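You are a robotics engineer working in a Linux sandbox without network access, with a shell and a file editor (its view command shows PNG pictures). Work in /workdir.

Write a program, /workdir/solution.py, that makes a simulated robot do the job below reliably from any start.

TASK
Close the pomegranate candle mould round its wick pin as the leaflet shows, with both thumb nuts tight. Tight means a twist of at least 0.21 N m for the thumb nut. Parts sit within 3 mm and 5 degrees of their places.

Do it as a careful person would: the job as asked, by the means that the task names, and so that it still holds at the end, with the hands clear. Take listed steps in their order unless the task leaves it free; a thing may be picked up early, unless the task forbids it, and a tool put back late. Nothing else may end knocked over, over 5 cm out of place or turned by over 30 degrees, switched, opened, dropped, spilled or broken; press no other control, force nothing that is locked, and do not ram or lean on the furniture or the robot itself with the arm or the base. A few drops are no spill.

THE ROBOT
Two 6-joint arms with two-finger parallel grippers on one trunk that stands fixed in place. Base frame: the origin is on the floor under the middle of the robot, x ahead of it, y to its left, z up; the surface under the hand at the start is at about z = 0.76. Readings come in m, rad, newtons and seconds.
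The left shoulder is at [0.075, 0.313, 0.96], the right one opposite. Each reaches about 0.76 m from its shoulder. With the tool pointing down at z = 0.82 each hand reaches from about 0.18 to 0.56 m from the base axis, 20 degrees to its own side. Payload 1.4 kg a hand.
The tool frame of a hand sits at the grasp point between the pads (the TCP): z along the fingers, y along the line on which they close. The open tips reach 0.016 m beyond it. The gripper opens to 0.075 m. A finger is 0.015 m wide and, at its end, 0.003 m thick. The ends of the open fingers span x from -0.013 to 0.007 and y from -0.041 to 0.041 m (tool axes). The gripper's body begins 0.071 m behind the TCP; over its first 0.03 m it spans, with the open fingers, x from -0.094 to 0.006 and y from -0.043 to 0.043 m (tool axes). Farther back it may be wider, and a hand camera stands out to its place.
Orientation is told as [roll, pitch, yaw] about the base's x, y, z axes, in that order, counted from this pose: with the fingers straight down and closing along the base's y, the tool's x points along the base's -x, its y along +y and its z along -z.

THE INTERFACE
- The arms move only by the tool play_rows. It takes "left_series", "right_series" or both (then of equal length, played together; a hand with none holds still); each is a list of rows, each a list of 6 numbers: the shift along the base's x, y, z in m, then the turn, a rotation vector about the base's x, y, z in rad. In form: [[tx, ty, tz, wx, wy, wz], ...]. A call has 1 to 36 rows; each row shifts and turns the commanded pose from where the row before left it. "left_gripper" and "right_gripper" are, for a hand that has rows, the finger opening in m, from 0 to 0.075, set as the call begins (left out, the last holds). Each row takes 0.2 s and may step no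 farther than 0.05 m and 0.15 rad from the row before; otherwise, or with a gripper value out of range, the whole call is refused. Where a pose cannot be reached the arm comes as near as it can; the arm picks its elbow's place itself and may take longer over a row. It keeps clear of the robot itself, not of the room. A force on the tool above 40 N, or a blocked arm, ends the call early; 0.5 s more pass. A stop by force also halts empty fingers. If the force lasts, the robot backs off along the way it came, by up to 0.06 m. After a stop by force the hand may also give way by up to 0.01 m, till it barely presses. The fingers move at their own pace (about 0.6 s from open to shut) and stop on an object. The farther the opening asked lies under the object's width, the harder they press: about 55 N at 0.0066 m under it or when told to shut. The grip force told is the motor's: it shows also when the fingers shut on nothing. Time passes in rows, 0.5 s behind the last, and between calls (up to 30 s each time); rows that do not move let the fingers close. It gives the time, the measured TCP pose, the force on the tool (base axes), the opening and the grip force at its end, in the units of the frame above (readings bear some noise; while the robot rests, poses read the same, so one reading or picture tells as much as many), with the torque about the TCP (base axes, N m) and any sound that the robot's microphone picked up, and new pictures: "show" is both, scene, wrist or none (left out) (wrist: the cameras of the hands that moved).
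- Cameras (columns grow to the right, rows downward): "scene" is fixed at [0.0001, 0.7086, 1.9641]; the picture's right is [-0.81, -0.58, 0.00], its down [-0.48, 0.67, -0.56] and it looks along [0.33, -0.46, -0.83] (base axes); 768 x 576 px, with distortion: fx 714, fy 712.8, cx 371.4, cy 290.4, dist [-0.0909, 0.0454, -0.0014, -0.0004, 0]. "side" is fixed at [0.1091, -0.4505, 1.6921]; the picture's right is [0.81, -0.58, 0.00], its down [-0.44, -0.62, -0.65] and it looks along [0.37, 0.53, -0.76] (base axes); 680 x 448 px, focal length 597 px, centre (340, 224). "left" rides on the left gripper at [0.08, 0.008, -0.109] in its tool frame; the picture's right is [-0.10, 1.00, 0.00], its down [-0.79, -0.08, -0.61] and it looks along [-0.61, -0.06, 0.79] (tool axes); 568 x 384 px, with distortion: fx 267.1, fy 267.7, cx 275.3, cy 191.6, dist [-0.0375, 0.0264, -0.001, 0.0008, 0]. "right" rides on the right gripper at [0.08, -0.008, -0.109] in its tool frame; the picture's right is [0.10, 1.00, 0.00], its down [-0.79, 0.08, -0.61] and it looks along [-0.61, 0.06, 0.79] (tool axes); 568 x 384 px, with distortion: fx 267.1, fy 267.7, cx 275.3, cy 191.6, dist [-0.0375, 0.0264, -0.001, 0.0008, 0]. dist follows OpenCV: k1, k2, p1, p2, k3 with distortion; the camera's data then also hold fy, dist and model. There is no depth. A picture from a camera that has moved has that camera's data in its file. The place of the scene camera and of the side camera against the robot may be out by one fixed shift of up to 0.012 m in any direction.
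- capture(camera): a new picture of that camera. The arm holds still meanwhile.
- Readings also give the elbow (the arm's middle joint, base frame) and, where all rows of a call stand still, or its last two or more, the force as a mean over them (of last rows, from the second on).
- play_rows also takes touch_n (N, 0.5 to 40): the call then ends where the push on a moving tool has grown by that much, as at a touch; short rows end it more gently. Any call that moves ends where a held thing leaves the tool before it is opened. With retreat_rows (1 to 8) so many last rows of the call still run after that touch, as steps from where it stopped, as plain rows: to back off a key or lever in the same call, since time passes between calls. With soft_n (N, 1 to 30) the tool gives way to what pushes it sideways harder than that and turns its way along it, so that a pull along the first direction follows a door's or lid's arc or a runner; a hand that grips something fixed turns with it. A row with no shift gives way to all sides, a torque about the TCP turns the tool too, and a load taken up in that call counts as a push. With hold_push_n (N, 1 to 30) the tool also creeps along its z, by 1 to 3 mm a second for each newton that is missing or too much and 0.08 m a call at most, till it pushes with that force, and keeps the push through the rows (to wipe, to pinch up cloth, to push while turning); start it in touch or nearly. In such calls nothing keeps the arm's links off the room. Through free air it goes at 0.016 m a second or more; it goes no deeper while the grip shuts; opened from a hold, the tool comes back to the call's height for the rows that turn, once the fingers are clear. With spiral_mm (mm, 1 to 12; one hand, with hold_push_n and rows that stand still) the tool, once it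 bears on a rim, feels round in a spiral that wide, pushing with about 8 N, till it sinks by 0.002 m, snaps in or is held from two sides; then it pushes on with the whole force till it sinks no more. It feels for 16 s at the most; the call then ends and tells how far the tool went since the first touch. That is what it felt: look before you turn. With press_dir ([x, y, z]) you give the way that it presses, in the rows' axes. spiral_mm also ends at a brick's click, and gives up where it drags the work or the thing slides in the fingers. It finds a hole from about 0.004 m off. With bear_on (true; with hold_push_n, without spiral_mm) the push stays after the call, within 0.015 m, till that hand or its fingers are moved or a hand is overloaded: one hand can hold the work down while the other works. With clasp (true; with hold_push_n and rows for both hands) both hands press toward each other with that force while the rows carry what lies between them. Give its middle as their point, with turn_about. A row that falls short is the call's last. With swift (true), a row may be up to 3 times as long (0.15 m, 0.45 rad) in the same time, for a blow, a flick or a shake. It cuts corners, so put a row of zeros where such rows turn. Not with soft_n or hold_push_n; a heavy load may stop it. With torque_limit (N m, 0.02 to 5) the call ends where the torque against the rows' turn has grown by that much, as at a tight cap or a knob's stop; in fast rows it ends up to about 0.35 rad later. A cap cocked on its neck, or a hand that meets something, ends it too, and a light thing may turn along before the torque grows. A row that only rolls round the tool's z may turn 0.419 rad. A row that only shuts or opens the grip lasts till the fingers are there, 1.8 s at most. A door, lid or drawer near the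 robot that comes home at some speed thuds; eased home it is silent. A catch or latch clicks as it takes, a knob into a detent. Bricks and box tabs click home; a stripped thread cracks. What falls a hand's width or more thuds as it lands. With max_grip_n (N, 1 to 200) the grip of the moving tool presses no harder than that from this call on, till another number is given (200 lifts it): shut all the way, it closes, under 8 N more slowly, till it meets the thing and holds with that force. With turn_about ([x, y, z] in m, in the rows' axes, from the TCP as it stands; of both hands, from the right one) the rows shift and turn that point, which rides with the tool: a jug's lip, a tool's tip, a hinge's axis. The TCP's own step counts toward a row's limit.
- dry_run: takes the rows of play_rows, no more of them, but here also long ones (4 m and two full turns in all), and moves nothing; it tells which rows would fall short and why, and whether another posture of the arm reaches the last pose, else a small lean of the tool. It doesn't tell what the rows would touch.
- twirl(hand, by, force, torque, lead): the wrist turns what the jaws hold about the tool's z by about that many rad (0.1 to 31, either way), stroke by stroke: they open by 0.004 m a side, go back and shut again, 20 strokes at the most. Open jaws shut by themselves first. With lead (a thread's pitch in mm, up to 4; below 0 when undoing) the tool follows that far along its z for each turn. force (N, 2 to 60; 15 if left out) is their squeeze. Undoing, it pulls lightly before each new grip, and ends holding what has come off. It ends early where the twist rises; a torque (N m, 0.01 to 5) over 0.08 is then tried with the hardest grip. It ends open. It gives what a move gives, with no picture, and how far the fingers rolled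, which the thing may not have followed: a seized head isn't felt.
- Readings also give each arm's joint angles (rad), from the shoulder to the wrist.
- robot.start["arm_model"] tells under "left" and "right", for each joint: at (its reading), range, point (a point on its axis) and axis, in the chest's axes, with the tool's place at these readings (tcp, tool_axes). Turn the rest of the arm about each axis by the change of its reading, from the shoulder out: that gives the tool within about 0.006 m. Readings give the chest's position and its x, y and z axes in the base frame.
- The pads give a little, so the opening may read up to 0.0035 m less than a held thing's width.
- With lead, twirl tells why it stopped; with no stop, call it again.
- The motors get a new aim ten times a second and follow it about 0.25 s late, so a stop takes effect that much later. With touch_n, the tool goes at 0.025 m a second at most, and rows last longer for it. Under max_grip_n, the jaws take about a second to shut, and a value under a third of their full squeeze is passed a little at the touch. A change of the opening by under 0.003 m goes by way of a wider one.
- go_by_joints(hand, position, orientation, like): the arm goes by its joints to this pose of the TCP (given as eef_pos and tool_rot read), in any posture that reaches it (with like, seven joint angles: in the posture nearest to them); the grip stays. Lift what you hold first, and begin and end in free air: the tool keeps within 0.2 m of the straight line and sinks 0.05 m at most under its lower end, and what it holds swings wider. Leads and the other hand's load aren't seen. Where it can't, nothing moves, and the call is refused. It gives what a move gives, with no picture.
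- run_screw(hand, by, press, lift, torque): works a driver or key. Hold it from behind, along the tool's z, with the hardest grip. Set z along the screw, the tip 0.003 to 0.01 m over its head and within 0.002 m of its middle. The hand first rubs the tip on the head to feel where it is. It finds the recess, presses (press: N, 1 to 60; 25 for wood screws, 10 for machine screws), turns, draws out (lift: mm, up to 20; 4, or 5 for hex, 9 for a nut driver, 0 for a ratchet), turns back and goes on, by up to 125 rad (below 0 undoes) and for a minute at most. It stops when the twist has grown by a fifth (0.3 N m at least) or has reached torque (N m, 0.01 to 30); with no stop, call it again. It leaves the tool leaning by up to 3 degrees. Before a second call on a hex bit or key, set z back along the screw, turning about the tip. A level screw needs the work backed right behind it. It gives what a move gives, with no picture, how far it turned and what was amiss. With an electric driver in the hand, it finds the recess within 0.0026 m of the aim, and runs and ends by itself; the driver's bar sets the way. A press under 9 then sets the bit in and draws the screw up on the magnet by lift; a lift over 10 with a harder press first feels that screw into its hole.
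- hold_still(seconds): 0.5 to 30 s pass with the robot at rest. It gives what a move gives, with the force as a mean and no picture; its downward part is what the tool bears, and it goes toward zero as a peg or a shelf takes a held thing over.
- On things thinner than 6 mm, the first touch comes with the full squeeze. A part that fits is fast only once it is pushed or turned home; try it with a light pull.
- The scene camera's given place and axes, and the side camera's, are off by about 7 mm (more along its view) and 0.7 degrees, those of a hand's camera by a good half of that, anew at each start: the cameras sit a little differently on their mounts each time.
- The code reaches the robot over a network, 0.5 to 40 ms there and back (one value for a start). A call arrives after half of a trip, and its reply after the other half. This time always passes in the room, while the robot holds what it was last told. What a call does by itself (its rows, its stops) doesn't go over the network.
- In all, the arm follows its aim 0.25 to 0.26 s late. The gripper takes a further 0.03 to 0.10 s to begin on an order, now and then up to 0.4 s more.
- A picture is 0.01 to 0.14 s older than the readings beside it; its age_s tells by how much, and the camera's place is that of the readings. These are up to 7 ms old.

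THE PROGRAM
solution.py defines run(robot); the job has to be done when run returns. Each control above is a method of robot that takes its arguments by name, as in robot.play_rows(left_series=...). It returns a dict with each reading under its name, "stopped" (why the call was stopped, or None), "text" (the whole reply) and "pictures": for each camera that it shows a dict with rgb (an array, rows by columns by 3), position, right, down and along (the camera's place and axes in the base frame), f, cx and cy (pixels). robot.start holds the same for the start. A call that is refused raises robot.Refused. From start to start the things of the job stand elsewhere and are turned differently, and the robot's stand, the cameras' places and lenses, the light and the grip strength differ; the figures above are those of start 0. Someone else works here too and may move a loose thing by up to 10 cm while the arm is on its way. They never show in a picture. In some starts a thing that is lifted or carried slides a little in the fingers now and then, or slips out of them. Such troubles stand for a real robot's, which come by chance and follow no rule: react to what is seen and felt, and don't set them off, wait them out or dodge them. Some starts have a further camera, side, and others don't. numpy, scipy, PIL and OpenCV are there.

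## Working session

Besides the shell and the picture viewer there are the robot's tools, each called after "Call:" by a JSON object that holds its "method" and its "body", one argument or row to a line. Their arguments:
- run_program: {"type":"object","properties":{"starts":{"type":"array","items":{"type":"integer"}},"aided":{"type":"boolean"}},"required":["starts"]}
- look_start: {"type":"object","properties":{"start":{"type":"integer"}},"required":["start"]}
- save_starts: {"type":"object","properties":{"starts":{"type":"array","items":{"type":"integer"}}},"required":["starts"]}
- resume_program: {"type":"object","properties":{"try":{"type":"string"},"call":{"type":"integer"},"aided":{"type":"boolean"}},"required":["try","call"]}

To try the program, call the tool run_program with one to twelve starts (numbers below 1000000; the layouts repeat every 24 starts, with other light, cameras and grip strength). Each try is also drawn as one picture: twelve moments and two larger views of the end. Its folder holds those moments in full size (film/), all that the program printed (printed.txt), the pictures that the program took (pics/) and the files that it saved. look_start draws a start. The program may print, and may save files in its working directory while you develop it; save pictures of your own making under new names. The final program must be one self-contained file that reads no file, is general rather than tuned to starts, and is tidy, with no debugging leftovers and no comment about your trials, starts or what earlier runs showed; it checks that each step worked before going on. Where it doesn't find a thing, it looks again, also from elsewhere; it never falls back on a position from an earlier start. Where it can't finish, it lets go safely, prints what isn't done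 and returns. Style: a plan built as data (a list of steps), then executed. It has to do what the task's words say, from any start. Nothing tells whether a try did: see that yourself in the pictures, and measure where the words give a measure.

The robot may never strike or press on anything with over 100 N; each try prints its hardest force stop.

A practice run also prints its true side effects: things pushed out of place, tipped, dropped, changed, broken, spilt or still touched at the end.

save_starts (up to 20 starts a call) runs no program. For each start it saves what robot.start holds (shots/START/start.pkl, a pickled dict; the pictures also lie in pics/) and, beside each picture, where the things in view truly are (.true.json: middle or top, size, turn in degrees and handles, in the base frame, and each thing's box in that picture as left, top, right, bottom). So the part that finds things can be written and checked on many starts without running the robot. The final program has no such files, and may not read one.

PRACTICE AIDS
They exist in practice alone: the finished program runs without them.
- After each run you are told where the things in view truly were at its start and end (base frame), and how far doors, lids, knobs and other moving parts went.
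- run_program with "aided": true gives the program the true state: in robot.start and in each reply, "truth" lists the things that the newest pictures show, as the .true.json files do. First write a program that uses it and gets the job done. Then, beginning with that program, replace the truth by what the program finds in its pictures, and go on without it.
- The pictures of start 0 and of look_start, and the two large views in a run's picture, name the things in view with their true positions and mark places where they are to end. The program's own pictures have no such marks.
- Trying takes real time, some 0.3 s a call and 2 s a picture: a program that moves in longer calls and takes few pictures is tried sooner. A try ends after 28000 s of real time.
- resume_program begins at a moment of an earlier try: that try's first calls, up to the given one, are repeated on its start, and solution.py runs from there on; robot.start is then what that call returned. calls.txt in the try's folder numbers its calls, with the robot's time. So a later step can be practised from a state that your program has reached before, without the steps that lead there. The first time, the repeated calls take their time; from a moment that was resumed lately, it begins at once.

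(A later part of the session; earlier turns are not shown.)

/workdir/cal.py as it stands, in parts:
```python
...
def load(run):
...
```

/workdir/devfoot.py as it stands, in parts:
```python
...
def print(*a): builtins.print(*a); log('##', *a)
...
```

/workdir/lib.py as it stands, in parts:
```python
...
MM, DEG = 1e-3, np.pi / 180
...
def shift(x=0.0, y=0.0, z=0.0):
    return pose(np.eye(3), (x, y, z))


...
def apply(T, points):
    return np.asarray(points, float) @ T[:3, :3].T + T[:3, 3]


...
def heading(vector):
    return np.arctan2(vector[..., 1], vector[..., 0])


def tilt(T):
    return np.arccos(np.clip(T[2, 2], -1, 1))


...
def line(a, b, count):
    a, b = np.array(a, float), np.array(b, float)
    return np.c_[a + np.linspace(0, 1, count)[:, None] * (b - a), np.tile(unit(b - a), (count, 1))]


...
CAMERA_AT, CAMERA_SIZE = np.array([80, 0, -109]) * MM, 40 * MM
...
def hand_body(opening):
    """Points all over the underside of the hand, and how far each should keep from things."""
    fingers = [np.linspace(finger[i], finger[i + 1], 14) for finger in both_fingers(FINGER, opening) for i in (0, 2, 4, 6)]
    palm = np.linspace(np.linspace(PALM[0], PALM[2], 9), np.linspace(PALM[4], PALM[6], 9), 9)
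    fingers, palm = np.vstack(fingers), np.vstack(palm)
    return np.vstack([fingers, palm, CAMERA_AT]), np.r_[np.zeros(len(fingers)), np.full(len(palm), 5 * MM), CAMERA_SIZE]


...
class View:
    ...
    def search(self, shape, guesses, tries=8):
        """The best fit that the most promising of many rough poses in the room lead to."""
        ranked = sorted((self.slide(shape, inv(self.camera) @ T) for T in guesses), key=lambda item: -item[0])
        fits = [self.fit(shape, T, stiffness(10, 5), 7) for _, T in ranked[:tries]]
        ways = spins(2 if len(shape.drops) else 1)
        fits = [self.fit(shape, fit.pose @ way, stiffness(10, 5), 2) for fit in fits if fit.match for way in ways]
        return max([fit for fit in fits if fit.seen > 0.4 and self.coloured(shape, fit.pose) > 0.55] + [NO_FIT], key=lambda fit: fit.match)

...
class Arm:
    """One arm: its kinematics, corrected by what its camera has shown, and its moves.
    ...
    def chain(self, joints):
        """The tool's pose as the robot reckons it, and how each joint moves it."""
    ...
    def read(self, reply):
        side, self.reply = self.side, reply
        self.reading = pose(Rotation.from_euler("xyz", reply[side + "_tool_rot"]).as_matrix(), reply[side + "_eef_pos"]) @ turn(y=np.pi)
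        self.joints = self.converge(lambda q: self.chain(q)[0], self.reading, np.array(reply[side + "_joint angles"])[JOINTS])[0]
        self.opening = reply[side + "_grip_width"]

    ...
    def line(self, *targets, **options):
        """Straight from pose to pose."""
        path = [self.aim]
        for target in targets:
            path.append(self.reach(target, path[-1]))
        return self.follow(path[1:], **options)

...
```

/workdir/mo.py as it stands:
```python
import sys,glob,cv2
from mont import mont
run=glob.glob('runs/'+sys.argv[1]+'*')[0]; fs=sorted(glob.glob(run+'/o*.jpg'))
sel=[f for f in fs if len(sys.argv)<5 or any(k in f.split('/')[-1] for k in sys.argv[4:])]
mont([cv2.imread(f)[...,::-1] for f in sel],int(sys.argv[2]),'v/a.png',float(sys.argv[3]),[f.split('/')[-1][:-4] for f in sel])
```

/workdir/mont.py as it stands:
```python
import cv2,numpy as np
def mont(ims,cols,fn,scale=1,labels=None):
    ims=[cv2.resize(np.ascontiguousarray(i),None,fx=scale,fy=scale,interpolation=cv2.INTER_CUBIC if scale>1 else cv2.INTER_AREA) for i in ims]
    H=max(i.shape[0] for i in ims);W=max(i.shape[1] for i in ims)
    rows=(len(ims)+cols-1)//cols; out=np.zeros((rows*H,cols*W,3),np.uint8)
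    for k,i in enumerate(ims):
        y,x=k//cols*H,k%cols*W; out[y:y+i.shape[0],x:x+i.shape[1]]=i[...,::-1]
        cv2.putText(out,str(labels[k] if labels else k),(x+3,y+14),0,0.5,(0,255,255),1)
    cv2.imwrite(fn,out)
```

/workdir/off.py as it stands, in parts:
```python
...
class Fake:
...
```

```bash
cd /workdir; cat > d1.py <<'E'
import pickle,re
from lib import *
from off import Fake
import matplotlib; matplotlib.use('Agg')
E
cat > d1.py <<'E'
import pickle,re
from lib import *
from off import Fake
np.set_printoptions(precision=3,suppress=True,linewidth=200)
out,start=pickle.load(open('runs/027_start1/dry.pkl','rb'))
arms={s:Arm(Fake(1),s) for s in ('left','right')}
B=[];F=[];other=Counter()
for side,Ts,q,text in out:
    m=re.search(r'\(row (\d+): ([^;]*); short by ([\d.]+)',text)
    R=arms[side].chain(q)[0]
    if not m: F.append((side,R[-1],q[-1])); continue
    if 'body' not in m[2]: other[m[2]]+=1; continue
    k=int(m[1])-8
    if k<1: other['early']+=1; print(side,Ts[0][:3,3],text[:100]); continue
    B.append((side,shift(x=float(m[3]))@R[k],q[k]))
print(len(B),len(F),other)
pickle.dump((B,F),open('/tmp/body.pkl','wb'))
rows=[]
for side,T,q in B:
    cam=apply(T,CAMERA_AT); palm=apply(T,(-.094,0,-.09)); wr=apply(T,(-.044,0,-.2))
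    rows.append((side[0],T[:3,3],cam,palm,wr,heading(-T[:3,0])/DEG,180-tilt(T)/DEG))
rows.sort(key=lambda r:r[2][1])
for r in rows[::4]: print(*r[:5],'%.0f %.0f'%r[5:])
E
python3 d1.py
```

```text
205 109 Counter()
r [ 0.197 -0.262  0.916] [ 0.18  -0.391  0.951] [ 0.199 -0.245  1.045] [ 0.185 -0.352  1.1  ] 83 39
r [ 0.23  -0.209  0.772] [ 0.248 -0.338  0.808] [ 0.227 -0.191  0.901] [ 0.242 -0.298  0.956] 98 38
r [ 0.226 -0.244  0.838] [ 0.244 -0.308  0.956] [ 0.196 -0.144  0.915] [ 0.205 -0.179  1.031] 106 7
r [ 0.277 -0.257  0.92 ] [ 0.152 -0.298  0.952] [ 0.29  -0.252  1.049] [ 0.187 -0.286  1.102] 18 40
r [ 0.179 -0.239  0.909] [ 0.216 -0.282  1.032] [ 0.107 -0.156  0.977] [ 0.124 -0.176  1.095] 131 12
r [ 0.234 -0.124  0.773] [ 0.206 -0.239  0.839] [ 0.245 -0.078  0.894] [ 0.223 -0.166  0.973] 76 25
r [ 0.208 -0.11   0.857] [ 0.175 -0.221  0.928] [ 0.222 -0.059  0.975] [ 0.197 -0.143  1.059] 74 22
r [ 0.218 -0.138  0.79 ] [ 0.124 -0.196  0.868] [ 0.27  -0.107  0.905] [ 0.199 -0.15   0.993] 31 19
r [ 0.304 -0.137  0.793] [ 0.188 -0.183  0.844] [ 0.335 -0.125  0.919] [ 0.242 -0.162  0.987] 21 31
r [ 0.226 -0.036  0.824] [ 0.225 -0.168  0.852] [ 0.225 -0.026  0.954] [ 0.223 -0.136  1.002] 90 42
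r [ 0.192 -0.274  0.886] [ 0.127 -0.159  0.914] [ 0.197 -0.283  1.016] [ 0.143 -0.187  1.064] -61 42
r [ 0.238 -0.092  0.83 ] [ 0.27  -0.153  0.947] [ 0.188 -0.002  0.91 ] [ 0.206 -0.036  1.024] 118 6
r [ 0.145 -0.197  0.885] [ 0.097 -0.145  1.   ] [ 0.212 -0.272  0.966] [ 0.185 -0.243  1.08 ] -48 5
l [ 0.198 -0.104  0.797] [ 0.166 -0.13   0.926] [ 0.285 -0.024  0.853] [ 0.274 -0.031  0.973] 42 18
l [ 0.207 -0.048  0.841] [ 0.085 -0.101  0.87 ] [ 0.216 -0.042  0.971] [ 0.115 -0.086  1.02 ] 24 41
r [ 0.197 -0.064  0.863] [ 0.246 -0.087  0.987] [ 0.094 -0.02   0.931] [ 0.117 -0.031  1.049] 157 13
r [ 0.21  -0.02   0.858] [ 0.218 -0.075  0.981] [0.193 0.09  0.927] [0.196 0.064 1.045] 99 12
r [ 0.205 -0.157  0.861] [ 0.168 -0.07   0.957] [ 0.235 -0.231  0.964] [ 0.209 -0.171  1.065] -67 8
r [ 0.203 -0.021  0.802] [ 0.125 -0.063  0.905] [0.28  0.018 0.899] [ 0.229 -0.01   1.005] 27 5
r [0.261 0.053 0.816] [ 0.179 -0.05   0.845] [0.268 0.061 0.946] [ 0.2   -0.025  0.995] 51 41
l [ 0.279 -0.095  0.777] [ 0.323 -0.048  0.896] [ 0.205 -0.17   0.853] [ 0.228 -0.144  0.969] -134 8
r [0.228 0.02  0.786] [ 0.22  -0.038  0.908] [0.241 0.128 0.857] [0.237 0.099 0.975] 83 11
r [ 0.283 -0.01   0.833] [ 0.296 -0.03   0.966] [0.209 0.09  0.874] [0.207 0.091 0.995] 126 26
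l [ 0.225 -0.114  0.824] [ 0.247 -0.023  0.923] [ 0.204 -0.193  0.926] [ 0.218 -0.131  1.028] -104 7
r [ 0.195 -0.046  0.779] [ 0.14  -0.015  0.898] [ 0.287 -0.1    0.854] [ 0.257 -0.084  0.97 ] -30 8
l [ 0.318 -0.022  0.776] [0.191 0.    0.818] [ 0.341 -0.024  0.904] [ 0.238 -0.005  0.964] -9 36
r [0.24  0.096 0.804] [0.301 0.011 0.89 ] [0.198 0.15  0.914] [0.241 0.089 1.008] 127 14
l [ 0.211 -0.022  0.791] [0.112 0.022 0.872] [ 0.27  -0.046  0.904] [ 0.198 -0.014  0.995] -23 17
l [ 0.202 -0.044  0.846] [0.118 0.028 0.924] [ 0.249 -0.082  0.961] [ 0.187 -0.029  1.05 ] -40 18
r [0.178 0.017 0.876] [0.112 0.034 0.992] [ 0.276 -0.012  0.955] [ 0.239 -0.003  1.07 ] -16 6
r [0.198 0.088 0.853] [0.295 0.04  0.933] [0.141 0.114 0.968] [0.213 0.077 1.057] 154 18
l [ 0.227 -0.034  0.795] [0.152 0.046 0.874] [ 0.27  -0.078  0.909] [ 0.214 -0.019  0.998] -47 18
l [0.293 0.136 0.795] [0.195 0.056 0.844] [0.316 0.157 0.922] [0.237 0.093 0.988] 40 32
l [0.189 0.122 0.875] [0.109 0.072 0.973] [0.257 0.166 0.977] [0.202 0.133 1.079] 33 8
l [0.196 0.014 0.854] [0.091 0.083 0.904] [ 0.224 -0.003  0.98 ] [0.14  0.053 1.047] -33 32
r [0.198 0.121 0.816] [0.104 0.088 0.907] [0.269 0.144 0.922] [0.203 0.12  1.02 ] 18 11
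r [0.201 0.067 0.782] [0.163 0.099 0.907] [ 0.284 -0.011  0.845] [0.268 0.001 0.964] -43 15
l [0.195 0.108 0.795] [0.084 0.106 0.871] [0.254 0.11  0.912] [0.17  0.109 0.999] 2 19
l [0.155 0.198 0.926] [0.122 0.115 1.027] [0.184 0.278 1.024] [0.162 0.223 1.129] 69 5
l [0.194 0.141 0.837] [0.174 0.13  0.97 ] [0.304 0.199 0.875] [0.308 0.201 0.996] 28 26
l [0.31  0.095 0.803] [0.188 0.144 0.833] [0.321 0.091 0.933] [0.22  0.133 0.983] -22 41
l [0.225 0.059 0.81 ] [0.233 0.16  0.899] [ 0.219 -0.013  0.919] [0.224 0.06  1.015] -95 13
l [0.187 0.174 0.833] [0.141 0.19  0.959] [0.294 0.135 0.896] [0.276 0.141 1.015] -20 15
l [0.214 0.133 0.838] [0.213 0.211 0.948] [0.214 0.038 0.927] [0.213 0.086 1.038] -89 1
l [0.15  0.25  0.944] [0.093 0.226 1.064] [0.248 0.293 1.018] [0.218 0.281 1.135] 24 9
l [0.186 0.275 0.902] [0.184 0.252 1.035] [0.194 0.399 0.941] [0.194 0.403 1.062] 86 26
l [0.21  0.187 0.94 ] [0.121 0.266 1.004] [0.244 0.156 1.062] [0.175 0.218 1.139] -42 26
l [0.217 0.169 0.823] [0.238 0.289 0.881] [0.208 0.13  0.947] [0.225 0.224 1.02 ] -101 28
l [0.219 0.187 0.822] [0.237 0.295 0.901] [0.207 0.127 0.937] [0.22  0.207 1.026] -100 18
l [0.208 0.169 0.855] [0.211 0.302 0.881] [0.206 0.161 0.985] [0.208 0.272 1.032] -92 43
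l [0.217 0.199 0.811] [0.261 0.322 0.846] [0.211 0.183 0.94 ] [0.247 0.285 0.994] -110 39
l [0.191 0.269 0.882] [0.171 0.392 0.934] [0.196 0.234 1.007] [0.18  0.332 1.076] -81 31
```

```bash
cd /workdir; cat > d2.py <<'E'
import pickle
from lib import *
B,F=pickle.load(open('/tmp/body.pkl','rb'))
pts={'tcp':(0,0,0),'cam':CAMERA_AT,'palm':(-.044,0,-.1),'wrist':(-.044,0,-.2)}
ims=[]
for nm,p in pts.items():
    col=[]
    for ax,lo in ((1,-.45),(2,.7)):
        im=np.full((450,400,3),255,np.uint8)
        for x in np.arange(0,.41,.05): cv2.line(im,(int(x*1000),0),(int(x*1000),450),(220,220,220))
        sc=500 if ax==1 else 1000
        for v in np.arange(lo,lo+1,.05): cv2.line(im,(0,450-int((v-lo)*sc)),(400,450-int((v-lo)*sc)),(220,220,220))
        for S,c in ((F,(0,170,0)),(B,(0,0,255))):
            for side,T,q in S:
                P=apply(T,p); cv2.circle(im,(int(P[0]*1000),450-int((P[ax]-lo)*sc)),3,c,-1)
        cv2.putText(im,f'{nm} x-{"xyz"[ax]}',(5,15),0,.5,(0,0,0)); col.append(im)
    ims.append(np.vstack(col))
cv2.imwrite('v/a.png',np.hstack(ims))
E
python3 d2.py
```

```text
(no output)
```

View /workdir/v/a.png

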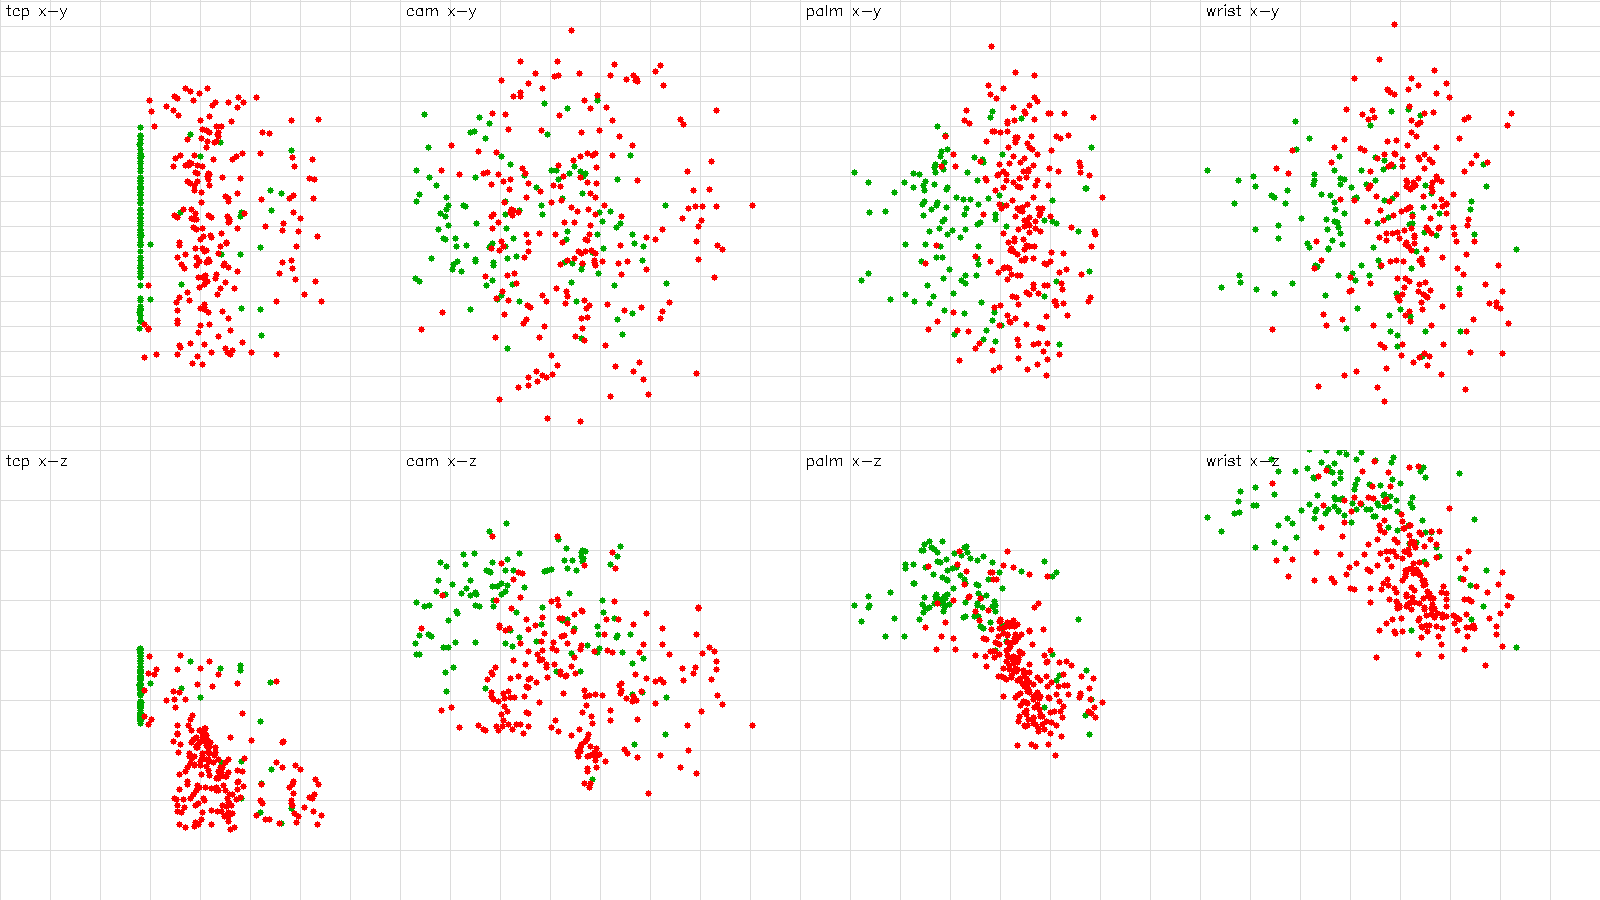

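```bash
cd /workdir; cat > d3.py <<'E'
import pickle
from lib import *
np.set_printoptions(precision=1,suppress=True,linewidth=200)
B,F=pickle.load(open('/tmp/body.pkl','rb'))
pts,sz=hand_body(.075)
def gap(T,front,top):
    P=apply(T,pts); return (norm(np.c_[np.maximum(P[:,0]-front,0),np.maximum(P[:,2]-top,0)],axis=1)-sz).min()
for front in (.12,.13,.14,.15,.16):
  for top in (.82,.83,.84,.85,.86):
    g=np.array([gap(T,front,top) for s,T,q in B if abs(T[1,3])<.2])/MM; f=np.array([gap(T,front,top) for s,T,q in F])/MM
    print(front,top,np.percentile(g,(0,5,25,50,75,90,95,100)),np.percentile(f,(0,5,25)))
for s,T,q in B:
    g=gap(T,.14,.84)
    if g>.04: print(s,T[:3,3]/MM,'%.0f'%(g/MM),q/DEG,heading(-T[:3,0])/DEG)
E
python3 d3.py
```

```text
0.12 0.82 [  7.8  15.4  39.1  47.2  54.3  57.3  59.2 120.7] [32.8 42.9 55.8]
0.12 0.83 [ -2.2   5.4  32.5  45.2  49.6  51.9  52.9 112.3] [30.8 32.9 45.8]
0.12 0.84 [-12.1  -4.6  27.8  43.3  46.   47.5  49.6 104.2] [20.8 23.1 35.8]
0.12 0.85 [-22.  -14.6  22.9  39.8  43.5  45.7  48.4  96.5] [10.8 13.2 27.6]
0.12 0.86 [-31.6 -24.6  20.3  36.4  41.6  44.7  48.1  89.3] [ 0.8  4.  17.6]
0.13 0.82 [  7.6  14.6  30.4  39.6  45.4  49.7  51.6 115.7] [22.8 42.8 55.4]
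0.13 0.83 [ -2.4   5.4  26.9  36.   41.   43.4  45.4 107. ] [22.8 32.8 45.8]
0.13 0.84 [-12.4  -4.6  21.8  33.7  36.8  38.7  40.3  98.4] [20.8 22.8 35.8]
0.13 0.85 [-22.4 -14.6  17.6  31.4  34.   35.8  38.5  90.2] [10.8 13.  25.8]
0.13 0.86 [-32.4 -24.6  11.8  27.1  32.4  35.1  38.1  82.4] [ 0.8  3.  16.1]
0.14 0.82 [  4.1  10.5  22.8  30.4  36.9  43.4  45.2 111.4] [12.8 42.7 55.4]
0.14 0.83 [ -2.4   4.1  19.5  27.1  32.4  35.9  38.5 102.3] [12.8 32.8 45.4]
0.14 0.84 [-12.4  -4.6  15.6  24.7  27.8  30.1  31.4  93.4] [12.8 22.8 35.8]
0.14 0.85 [-22.4 -14.6  11.1  22.7  24.6  26.4  28.7  84.7] [10.8 12.8 25.8]
0.14 0.86 [-32.4 -24.6   7.5  18.6  22.7  25.1  28.1  76.3] [ 0.8  3.  15.8]
0.15 0.82 [ -5.9   5.3  14.3  21.4  29.2  37.5  40.8 107.9] [ 2.8 42.7 55. ]
0.15 0.83 [-7.6  0.1 10.6 18.5 23.7 29.6 31.4 98.4] [ 2.8 32.7 45.4]
0.15 0.84 [-12.4  -6.4   8.1  16.   19.4  22.   25.3  89.1] [ 2.8 22.8 35.4]
0.15 0.85 [-22.4 -15.4   5.3  13.6  15.6  17.5  19.4  79.9] [ 2.8 12.8 25.8]
0.15 0.86 [-32.4 -25.4   0.8   9.7  13.1  15.6  18.1  71. ] [ 0.8  2.8 15.8]
0.16 0.82 [-15.9  -1.9   6.5  13.7  23.2  34.3  38.6 105.2] [-7.2 42.6 53.7]
0.16 0.83 [-16.   -8.8   3.7   9.4  15.4  24.5  28.7  95.5] [-7.2 32.7 44.3]
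0.16 0.84 [-20.6 -12.    0.    6.6  10.8  16.   19.3  85.8] [-7.2 22.7 35.4]
0.16 0.85 [-22.5 -18.2  -2.8   4.3   6.3   9.5  11.7  76.3] [-7.2 12.8 25.4]
0.16 0.86 [-32.4 -25.8  -4.7   1.7   3.4   5.8   8.8  66.8] [-7.2  2.8 15.8]
left [174.8 258.5 901.6] 53 [ 13.3 -13.5 136.9  65.5  88.   12.3] -0.814127132037302
left [154.5 198.4 926. ] 69 [ 36.9 -33.6 139.7  75.1  95.2 106.1] 69.21885514247792
right [ 197.5 -261.9  916.3] 62 [-14.4 -31.5 143.9  72.9  51.6 -98.8] 82.72924648653566
right [ 180.8 -243.2  945.2] 89 [ -2.8 -61.1 147.   66.6  57.6 -46.7] 52.28752684747316
left [149.7 250.3 944. ] 87 [  8.6 -26.2 135.   78.8  85.1  31.9] 23.537660223158543
left [185.8 274.9 901.9] 45 [-34.6 -15.2 145.5  66.8  69.6  48.4] 86.06750811379466
left [209.6 186.7 940. ] 93 [ 38.1 -35.8 139.2  51.2  88.5  -3.3] -41.77382388776174
left [212.3 240.9 914.4] 74 [ 10.7 -52.2 151.9  49.8  71.8 -28.6] -44.42725357977272
left [237.2 237.6 917.6] 96 [ 16.5 -37.6 145.5  44.8  82.2 -15.2] -33.64389781510055
right [ 230.9 -257.7  863.7] 66 [ 14.5 -24.8 150.1  39.1  86.  -14.7] 29.755726766314755
left [201.  210.1 932.9] 79 [ 15.1 -35.1 140.6  72.   85.4 115.4] 100.21341366487334
right [ 218.4 -221.7  926.2] 69 [ 10.4 -56.2 153.6  45.   65.6 -28.8] 47.957500763704324
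right [ 242.3 -232.4  887.9] 70 [ 18.9 -33.5 150.3  37.7  83.7 -13.4] 33.7330694269038
left [177.4 255.1 931.6] 77 [ 23.  -26.5 135.5  68.7  89.9  -2.6] -25.66672673189751
left [166.7 238.8 900.5] 44 [ 41.1 -31.6 144.7  62.8  86.4 -43.4] -84.60164965509179
right [ 145.  -263.2  910. ] 53 [ 42.3 -25.3 142.   70.4  93.1 -23.5] 65.90758778382175
right [ 148.6 -204.9  927.3] 70 [ 54.5 -37.6 140.6  70.6 107.5  70.8] -17.279862178193692
left [173.7 230.7 909.7] 52 [ 38.3 -35.4 143.6  68.4  78.2 -75.7] -114.40458372274557
right [ 148.5 -206.5  927.3] 71 [ 75.7 -45.6 145.3  70.6 122.9  73.2] -0.48344053871874526
right [ 276.9 -256.9  919.8] 73 [  8.3 -40.9 150.7  30.7  83.8  -7.7] 18.26161560696091
right [ 179.4 -239.3  908.8] 52 [ 63.5 -29.  145.3  68.1 101.1 -66.9] 130.8394758088051
right [ 156.7 -257.8  931.2] 74 [ 61.5 -10.2 135.5  78.3 103.4 -28. ] 92.37500963479904
```

```bash
cd /workdir; for d in runs/026_*; do echo "== $d"; grep -E "stands|STEP (stand|leave)" $d/log.txt | cut -c1-150; done
```

```text
== runs/026_start1
[123] == STEP stand the wick pin in the lower half 251s
[175]  stands True [-0.6  2.1] err[7.5 2.7 0.7] tilt 2.2/2 [-1.  2.] scores 0.56 0.80 0.80 0.91
== runs/026_start10
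[123] == STEP stand the wick pin in the lower half 230s
[169]  stands True [-3.8  1.4] err[-0.  -9.1  0.7] tilt 4.0/4 [-2.  1.] scores 0.75 0.81 0.83 0.90
[195]  stands True [-0.3 -2.8] err[  0.6 -10.    0.7] tilt 2.8/3 [ 0. -2.] scores 0.48 0.55 0.74 0.82
[584] == STEP leave the wick pin upright 1225s
[596]  stands True [-2.6 -3.4] err[-4.  -9.1  0.3] tilt 4.3/5 [-2. -3.] scores 0.42 0.45 0.67 0.63
[621]  stands True [3.8 1.6] err[-2.9 -8.2  0.2] tilt 4.1/4 [2. 0.] scores 0.76 0.78 0.63 0.70
[646]  stands True [-1.   1.7] err[-3.5 -9.6  0.7] tilt 2.0/2 [-1.  1.] scores 0.86 0.79 0.53 0.73
== runs/026_start11
[138] == STEP stand the wick pin in the lower half 228s
[184]  stands True [-3.9 -0.4] err[8.3 7.9 0.8] tilt 3.9/4 [-2. -1.] scores 0.71 0.84 0.73 0.76
[210]  stands True [2.1 0.2] err[12.7  9.4 -0.3] tilt 2.1/2 [ 2. -1.] scores 0.50 0.52 0.63 0.74
[623] == STEP leave the wick pin upright 1268s
[635]  stands True [0.5 4.8] err[7.2 6.8 0.4] tilt 4.8/5 [1. 4.] scores 0.78 0.68 0.71 0.31
[660]  stands True [2.8 1.4] err[7.5 7.8 0.5] tilt 3.1/3 [2. 1.] scores 0.70 0.68 0.59 0.50
== runs/026_start16
[123] == STEP stand the wick pin in the lower half 220s
[169]  stands True [-4.   1.9] err[ 2.8 -5.4  0.6] tilt 4.4/4 [-2.  2.] scores 0.67 0.76 0.79 0.87
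[195]  stands True [-2.5 -3.6] err[ 2.  -5.8  0.4] tilt 4.4/5 [-1. -2.] scores 0.74 0.57 0.71 0.79
[221]  stands True [1.8 2.2] err[ 2.9 -5.   0.5] tilt 2.9/3 [2. 2.] scores 0.66 0.73 0.79 0.88
[608] == STEP leave the wick pin upright 1262s
[620]  stands True [3.8 3.1] err[ 4.8 -9.5 -0.1] tilt 4.9/5 [2. 2.] scores 0.68 0.71 0.68 0.44
[646]  stands True [ 3.2 -0.9] err[ 4.6 -9.   0.1] tilt 3.3/3 [ 2. -1.] scores 0.67 0.77 0.75 0.79
== runs/026_start2
[123] == STEP stand the wick pin in the lower half 213s
[168]  stands True [ 3.2 -1. ] err[ 3.9 -2.5  0. ] tilt 3.4/4 [ 3. -1.] scores 0.73 0.77 0.80 0.85
[193]  stands True [-2.1 -2.8] err[ 3.6 -2.3  0.4] tilt 3.5/3 [-1. -2.] scores 0.70 0.77 0.77 0.88
[218]  stands True [ 4.1 -0.2] err[ 3.9 -1.1  0.4] tilt 4.1/4 [ 3. -1.] scores 0.70 0.76 0.80 0.68
[243]  stands True [ 0.  -3.6] err[ 4.  -1.3  0.2] tilt 3.6/4 [ 0. -3.] scores 0.70 0.77 0.78 0.88
[268]  stands True [ 3.8 -0. ] err[ 3.5 -1.2  0.5] tilt 3.8/4 [3. 0.] scores 0.69 0.77 0.80 0.74
[293]  stands True [ 0.3 -4. ] err[ 4.1 -0.7  0.1] tilt 4.1/4 [ 0. -3.] scores 0.70 0.77 0.79 0.88
[318]  stands True [ 4.  -0.2] err[ 3.1 -0.5  0.4] tilt 4.0/4 [3. 0.] scores 0.72 0.76 0.80 0.69
[343]  stands True [ 0.2 -3.5] err[ 3.3  0.1 -0. ] tilt 3.5/4 [ 0. -3.] scores 0.72 0.76 0.78 0.88
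[368]  stands True [2.  1.5] err[2.7 0.4 0.7] tilt 2.5/3 [2. 1.] scores 0.71 0.75 0.79 0.85
[825] == STEP leave the wick pin upright 1532s
[837]  stands False   [ 3. -2.] scores 0.48 0.42 0.36 0.40
[849]  stands False   [ 3. -2.] scores 0.52 0.42 0.40 0.40
[861]  stands False   [ 3. -2.] scores 0.53 0.41 0.40 0.41
[873]  stands False   [ 3. -2.] scores 0.50 0.42 0.41 0.40
[885]  stands False   [ 3. -2.] scores 0.52 0.44 0.39 0.36
[897]  stands False   [ 3. -2.] scores 0.50 0.42 0.40 0.39
== runs/026_start21
[117] == STEP stand the wick pin in the lower half 229s
[162]  stands True [-2.7 -0.1] err[ 4.4 -3.5  0.7] tilt 2.7/3 [-1.  0.] scores 0.58 0.75 0.78 0.87
[592] == STEP leave the wick pin upright 1283s
[604]  stands True [-4.4 -2.6] err[3.7 1.1 0.6] tilt 5.1/5 [-3. -1.] scores 0.73 0.75 0.63 0.77
[629]  stands True [-0.6  4.1] err[4.1 2.4 0.4] tilt 4.2/4 [0. 3.] scores 0.67 0.37 0.65 0.78
[654]  stands True [-2.9 -0.3] err[4.4 1.9 0.3] tilt 2.9/3 [-2.  0.] scores 0.67 0.70 0.74 0.79
== runs/026_start23
[129] == STEP stand the wick pin in the lower half 235s
[174]  stands True [-2.3  3.8] err[18.  15.9  0.4] tilt 4.5/4 [-2.  3.] scores 0.65 0.58 0.67 0.84
[199]  stands True [-1.2 -2.1] err[18.1 15.   0.7] tilt 2.4/3 [-1. -1.] scores 0.44 0.51 0.78 0.88
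[675] == STEP leave the wick pin upright 1385s
[687]  stands True [-3.9 -2.9] err[12.4 17.   0.7] tilt 4.8/5 [-2. -2.] scores 0.70 0.62 0.61 0.82
[712]  stands True [3.  1.8] err[12.8 18.1  0.7] tilt 3.5/4 [3. 1.] scores 0.62 0.57 0.76 0.76
[737]  stands True [-1.4  1.1] err[13.4 17.7  0.6] tilt 1.8/2 [-1.  1.] scores 0.76 0.74 0.75 0.85
== runs/026_start28
[143] == STEP stand the wick pin in the lower half 260s
[189]  stands True [ 2.4 -1.4] err[  9.7 -10.1   0.3] tilt 2.8/3 [ 2. -2.] scores 0.72 0.77 0.82 0.87
[614] == STEP leave the wick pin upright 1311s
[626]  stands True [ 3.5 -2.7] err[11.7 -7.3  0. ] tilt 4.5/5 [ 2. -3.] scores 0.52 0.50 0.56 0.60
[651]  stands True [2.3 1.8] err[12.2 -7.9 -0.1] tilt 2.9/3 [1. 1.] scores 0.70 0.78 0.58 0.47
== runs/026_start4
== runs/026_start6
[117] == STEP stand the wick pin in the lower half 229s
[162]  stands True [-3.7  1.3] err[ 2.3 11.3  0.4] tilt 3.9/3 [-2.  0.] scores 0.34 0.81 0.80 0.88
[187]  stands True [ 0.6 -1.7] err[ 2.4 10.7  0.8] tilt 1.8/2 [ 1. -2.] scores 0.70 0.80 0.84 0.89
[627] == STEP leave the wick pin upright 1329s
[639]  stands True [ 0.3 -4.5] err[2.4 4.9 0.8] tilt 4.5/5 [ 0. -3.] scores 0.47 0.61 0.49 0.47
[665]  stands True [1.5 2.8] err[3.2 5.1 0.4] tilt 3.2/3 [1. 2.] scores 0.62 0.49 0.70 0.88
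== runs/026_start7
[125] == STEP stand the wick pin in the lower half 232s
[170]  stands True [-2.3 -1.3] err[ 3.4 -7.4  0.8] tilt 2.6/3 [-2. -1.] scores 0.75 0.80 0.84 0.88
[556] == STEP leave the wick pin upright 1198s
[568]  stands True [-0.8 -4.2] err[  0.1 -10.1  -0.4] tilt 4.3/5 [-1. -3.] scores 0.61 0.54 0.58 0.65
[593]  stands True [-3.3  0.7] err[-0.  -9.3 -0. ] tilt 3.4/4 [-3.  0.] scores 0.77 0.62 0.47 0.67
[618]  stands True [-1.8 -3.8] err[ 0.4 -9.3 -0.2] tilt 4.2/5 [-2. -3.] scores 0.60 0.55 0.55 0.61
[644]  stands True [-4.7 -0.1] err[-0.1 -9.1 -0.5] tilt 4.7/5 [-4.  0.] scores 0.60 0.54 0.51 0.64
[669]  stands True [-0.7 -3.5] err[ 0.2 -8.9 -0.3] tilt 3.5/4 [-1. -3.] scores 0.68 0.67 0.64 0.70
[694]  stands True [-4.2 -0.1] err[-0.6 -9.  -0.3] tilt 4.2/5 [-3.  0.] scores 0.64 0.58 0.49 0.69
[719]  stands True [-0.9 -3.4] err[ 0.1 -8.5 -0.4] tilt 3.6/4 [-1. -3.] scores 0.70 0.62 0.64 0.70
[745]  stands True [-4.5 -0.6] err[-0.9 -8.1 -0.3] tilt 4.6/5 [-3. -1.] scores 0.67 0.47 0.49 0.62
[770]  stands True [-0.  -4.1] err[ 0.9 -9.2 -0.4] tilt 4.1/4 [-1. -3.] scores 0.63 0.62 0.59 0.69
[795]  stands True [-4.4 -1.4] err[-0.7 -8.7 -0.5] tilt 4.6/5 [-3. -1.] scores 0.56 0.52 0.49 0.56
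[820]  stands True [3.6 2.9] err[ 1.1 -8.1 -0.7] tilt 4.7/5 [2. 2.] scores 0.71 0.73 0.60 0.51
[845]  stands True [ 0.4 -2.6] err[ 1.7 -8.6 -0. ] tilt 2.7/3 [ 0. -2.] scores 0.74 0.68 0.70 0.76
== runs/026_start9
[133] == STEP stand the wick pin in the lower half 246s
[185]  stands True [-3.3  2.1] err[0.  5.6 0. ] tilt 3.9/3 [-2.  1.] scores 0.23 0.76 0.76 0.84
[210]  stands True [-0.4 -4.4] err[1.1 4.5 0.8] tilt 4.4/5 [ 0. -3.] scores 0.64 0.75 0.78 0.89
[235]  stands True [2.4 3.1] err[0.8 5.4 0.4] tilt 3.9/4 [2. 2.] scores 0.49 0.67 0.77 0.86
[260]  stands True [-0.7  3.2] err[1.9 5.7 0.5] tilt 3.3/3 [-1.  2.] scores 0.42 0.72 0.78 0.90
[674] == STEP leave the wick pin upright 1360s
[686]  stands True [1.5 4. ] err[-7.9  0.7  0.5] tilt 4.2/5 [1. 3.] scores 0.71 0.31 0.22 0.80
[711]  stands True [-0.2 -0.5] err[-8.3  0.3 -0. ] tilt 0.6/0 [0. 0.] scores 0.58 0.72 0.73 0.87
```

```bash
cd /workdir; cat > p4.py <<'E'
import re,glob,numpy as np
np.set_printoptions(precision=1,suppress=True)
num=lambda s:np.array([float(x) for x in s.split()])
for d in sorted(glob.glob('runs/026_*')):
    L=open(d+'/log.txt').read().split('\n'); prev=None; lines=[]
    for l in L:
        if 'STEP' in l: prev=None
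        if '  line ' in l: lines.append(l)
        m=re.search(r'stands True \[(.*?)\]',l)
        if m:
            v=num(m[1])
            if prev is not None:
                u=prev/np.linalg.norm(prev); lag=num(re.search(r'lag\[(.*?)\]',lines[-2])[1]); l0=num(re.search(r'lag\[(.*?)\]',lines[-3])[1])
                print(d[9:],'%.1f'%np.linalg.norm(prev),'lag along %.1f across %.1f z %.1f'%(lag[:2]@u,np.cross(u,lag[:2]),lag[2]),'-> along %.1f across %.1f  |%.1f|'%(v@u,np.cross(u,v),np.linalg.norm(v)))
            prev=v
E
python3 p4.py 2>/dev/null
```

```text
start10 4.0 lag along -0.6 across -1.0 z -0.4 -> along -0.7 across 2.7  |2.8|
start10 4.3 lag along -0.6 across 2.2 z -1.1 -> along -3.6 across 2.0  |4.1|
start10 4.1 lag along 1.0 across -2.0 z -3.2 -> along -0.3 across 2.0  |2.0|
start11 3.9 lag along -1.0 across -0.8 z -0.0 -> along -2.1 across 0.0  |2.1|
start11 4.8 lag along 0.3 across 0.6 z -2.9 -> along 1.7 across -2.6  |3.1|
start16 4.4 lag along -0.5 across -2.0 z 1.1 -> along 0.7 across 4.3  |4.4|
start16 4.4 lag along -0.2 across -0.4 z -1.7 -> along -2.8 across 0.2  |2.8|
start16 4.9 lag along 1.2 across -1.0 z -3.1 -> along 1.9 across -2.7  |3.3|
start2 3.4 lag along -0.8 across 0.4 z -2.3 -> along -1.2 across -3.3  |3.5|
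start2 3.5 lag along -0.4 across 0.5 z -1.1 -> along -2.3 across 3.4  |4.1|
start2 4.1 lag along 0.2 across -0.5 z -3.0 -> along 0.2 across -3.6  |3.6|
start2 3.6 lag along 0.0 across -0.6 z -2.8 -> along 0.0 across 3.8  |3.8|
start2 3.8 lag along -0.3 across -0.3 z -2.4 -> along 0.3 across -4.0  |4.0|
start2 4.0 lag along 0.1 across -0.1 z -3.5 -> along 0.5 across 4.0  |4.0|
start2 4.0 lag along 0.7 across -0.3 z -2.4 -> along 0.4 across -3.5  |3.5|
start2 3.5 lag along -0.1 across 0.4 z -2.8 -> along -1.4 across 2.1  |2.5|
start21 5.1 lag along -1.7 across 0.5 z -1.3 -> along -1.6 across -3.8  |4.1|
start21 4.1 lag along -1.0 across -0.7 z -1.1 -> along 0.1 across 2.9  |2.9|
start23 4.4 lag along -1.1 across 0.2 z -1.4 -> along -1.2 across 2.1  |2.4|
start23 4.9 lag along -1.3 across 0.8 z -0.2 -> along -3.5 across 0.3  |3.5|
start23 3.5 lag along 1.3 across 1.6 z -2.4 -> along -0.6 across 1.7  |1.8|
start28 4.4 lag along -0.6 across -1.8 z -3.4 -> along 0.7 across 2.8  |2.9|
start6 3.9 lag along 0.2 across 0.7 z -1.7 -> along -1.1 across 1.4  |1.8|
start6 4.5 lag along -0.3 across 1.1 z -2.5 -> along -2.7 across 1.7  |3.2|
start7 4.3 lag along -0.9 across 0.5 z -1.5 -> along -0.1 across -3.4  |3.4|
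start7 3.4 lag along -1.8 across -1.0 z -0.4 -> along 1.0 across 4.1  |4.2|
start7 4.2 lag along -2.7 across 0.3 z -0.1 -> along 2.1 across -4.2  |4.7|
start7 4.7 lag along 0.3 across -0.7 z 0.7 -> along 0.8 across 3.5  |3.6|
start7 3.6 lag along -0.8 across 0.5 z -1.2 -> along 0.9 across -4.1  |4.2|
start7 4.2 lag along 0.1 across -0.8 z -0.8 -> along 1.0 across 3.4  |3.5|
start7 3.5 lag along -2.9 across 1.2 z 0.0 -> along 1.7 across -4.2  |4.5|
start7 4.5 lag along -0.8 across -0.5 z 0.9 -> along 0.5 across 4.1  |4.1|
start7 4.1 lag along -1.7 across -0.0 z 1.4 -> along 1.4 across -4.4  |4.6|
start7 4.6 lag along -1.8 across -2.4 z 2.3 -> along -4.3 across -1.7  |4.6|
start7 4.6 lag along 0.8 across -0.1 z -1.9 -> along -1.3 across -2.3  |2.6|
start9 3.9 lag along -0.5 across -0.2 z -0.1 -> along -2.0 across 3.9  |4.4|
start9 4.4 lag along -1.4 across 0.3 z -0.8 -> along -3.3 across 2.1  |3.9|
start9 3.9 lag along 0.5 across -1.5 z -1.3 -> along 2.1 across 2.5  |3.3|
start9 4.3 lag along 0.0 across -1.7 z -0.9 -> along -0.5 across 0.0  |0.5|
```

```bash
cd /workdir; sed -n 737,752p runs/026_start2/log.txt | cut -c1-170; python3 mo.py 026_start2/ 2 0.62 o828 o831 o834 o837 2>&1 | tail -1; ls runs/026_start2/o8[23]*
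```

```text
[828]  look r [479.3  24.7 893.6]
[828]     clamp pla m0.84 s0.36 [ 0.2  1.1 -0.7  0.1 -0.  -0.1] sur1.1 err[ 0.3 -2.  -1.4] tilt 0.1/0
[828]     upper mou m0.72 s0.93 [ 0.1 -0.5 -0.1 -0.6  0.5 -0.1] sur1.7 err[ 0.8 -1.5 -0.4] tilt 0.3/0
[831]  look r [470.3  34.5 891.7]
[831]     clamp pla m0.88 s0.47 [-0.9 -0.6  0.4 -0.5 -0.3  0.1] sur1.5 err[ 0.3 -1.9 -1.3] tilt 0.1/0
[831]     upper mou m0.71 s0.97 [ 0.   0.1  0.2  0.2 -0.1 -0.1] sur0.6 err[ 0.7 -1.4 -0.2] tilt 0.3/0
[834]  look r [469.   40.  894.9]
[834]     clamp pla m0.87 s0.45 [ 0.7  0.4 -0.5  0.5 -0.3  0.1] sur1.2 err[ 0.2 -2.  -1.4] tilt 0.1/0
[834]     upper mou m0.72 s1.00 [ 0.7 -0.9  0.7 -0.2 -0.6 -0.6] sur1.9 err[ 0.6 -1.5 -0.3] tilt 0.3/0
[837]  look r [460.7  49.2 894.5]
[837]     clamp pla m0.85 s0.41 [ 0.3  1.3  0.4 -0.4 -0.2 -0.3] sur1.4 err[ 0.3 -2.1 -1.3] tilt 0.1/0
[837]     upper mou m0.69 s1.00 [ 0.7  0.3  0.2  0.1 -0.4 -0.3] sur1.6 err[ 0.7 -1.6 -0.2] tilt 0.4/0
[837]  stands False   [ 3. -2.] scores 0.48 0.42 0.36 0.40
[837] ## To leave the wick pin upright: the wick pin isn't in the mould.
[840]  look r [478.2  23.9 892.2]
[840]     clamp pla m0.82 s0.37 [-0.   1.3  0.1  0.2 -0.1  0.2] sur1.3 err[ 0.3 -2.1 -1.3] tilt 0.1/0
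ValueError: max() iterable argument is empty
runs/026_start2/o822.jpg
runs/026_start2/o825.jpg
runs/026_start2/o828.jpg
runs/026_start2/o831.jpg
runs/026_start2/o834.jpg
runs/026_start2/o837.jpg
```

```bash
cd /workdir; cat p3.py; python3 - <<'E'
import cv2,numpy as np
ims=[cv2.imread(f'/workdir/runs/026_start2/o{n}.jpg')[100:520,330:830] for n in (828,831,834,837)]
cv2.imwrite('/workdir/v/a.png',np.vstack([np.hstack(ims[:2]),np.hstack(ims[2:])]))
E
```

```text
from p2 import *
data=pickle.load(open('/tmp/pin.pkl','rb'))
LE=np.mgrid[-26:27,-26:27].reshape(2,-1).T*0.25*DEG
def ridge(v,S,lo=44,side=2.6):
    h=np.arange(lo,84,1.)*MM
    P=np.concatenate([LE[:,None]*(h[:,None]-0.005),np.broadcast_to(h[:,None],(len(LE),len(h),1))],2)
    eye=inv(S)[:3,3]; s=unit([-eye[1],eye[0],0])*MM
    def col(k): 
        px=np.float32(v.project(apply(S,(P+k*s).reshape(-1,3)))).reshape(len(LE),len(h),2)
        return cv2.remap(v.smooth,px,None,cv2.INTER_CUBIC)
    a,c,b=col(-side),(col(-.7)+col(.7))/2,col(side)
    d=np.sqrt(np.maximum(((c-a)*(c-b)).sum(2),0))
    return (d/(d+15)).mean(1)
errs=[]
for name,g,r in data:
    sc=np.array([ridge(x[0],x[1]) for x in r]); 
    def best(s): return LE[s.argmax()]/DEG
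    b=best(sc.mean(0)); b2=best(sc[:2].mean(0))
    print(name,g[0],len(r),'closed' if r[0][2] else 'open  ','true',r[0][4],r[0][3]/37.5/DEG,'est %.1f'%norm(b),b,'two %.1f'%norm(b2),b2,'score',sc[:,sc.mean(0).argmax()],'med %.2f'%np.median(sc))
```

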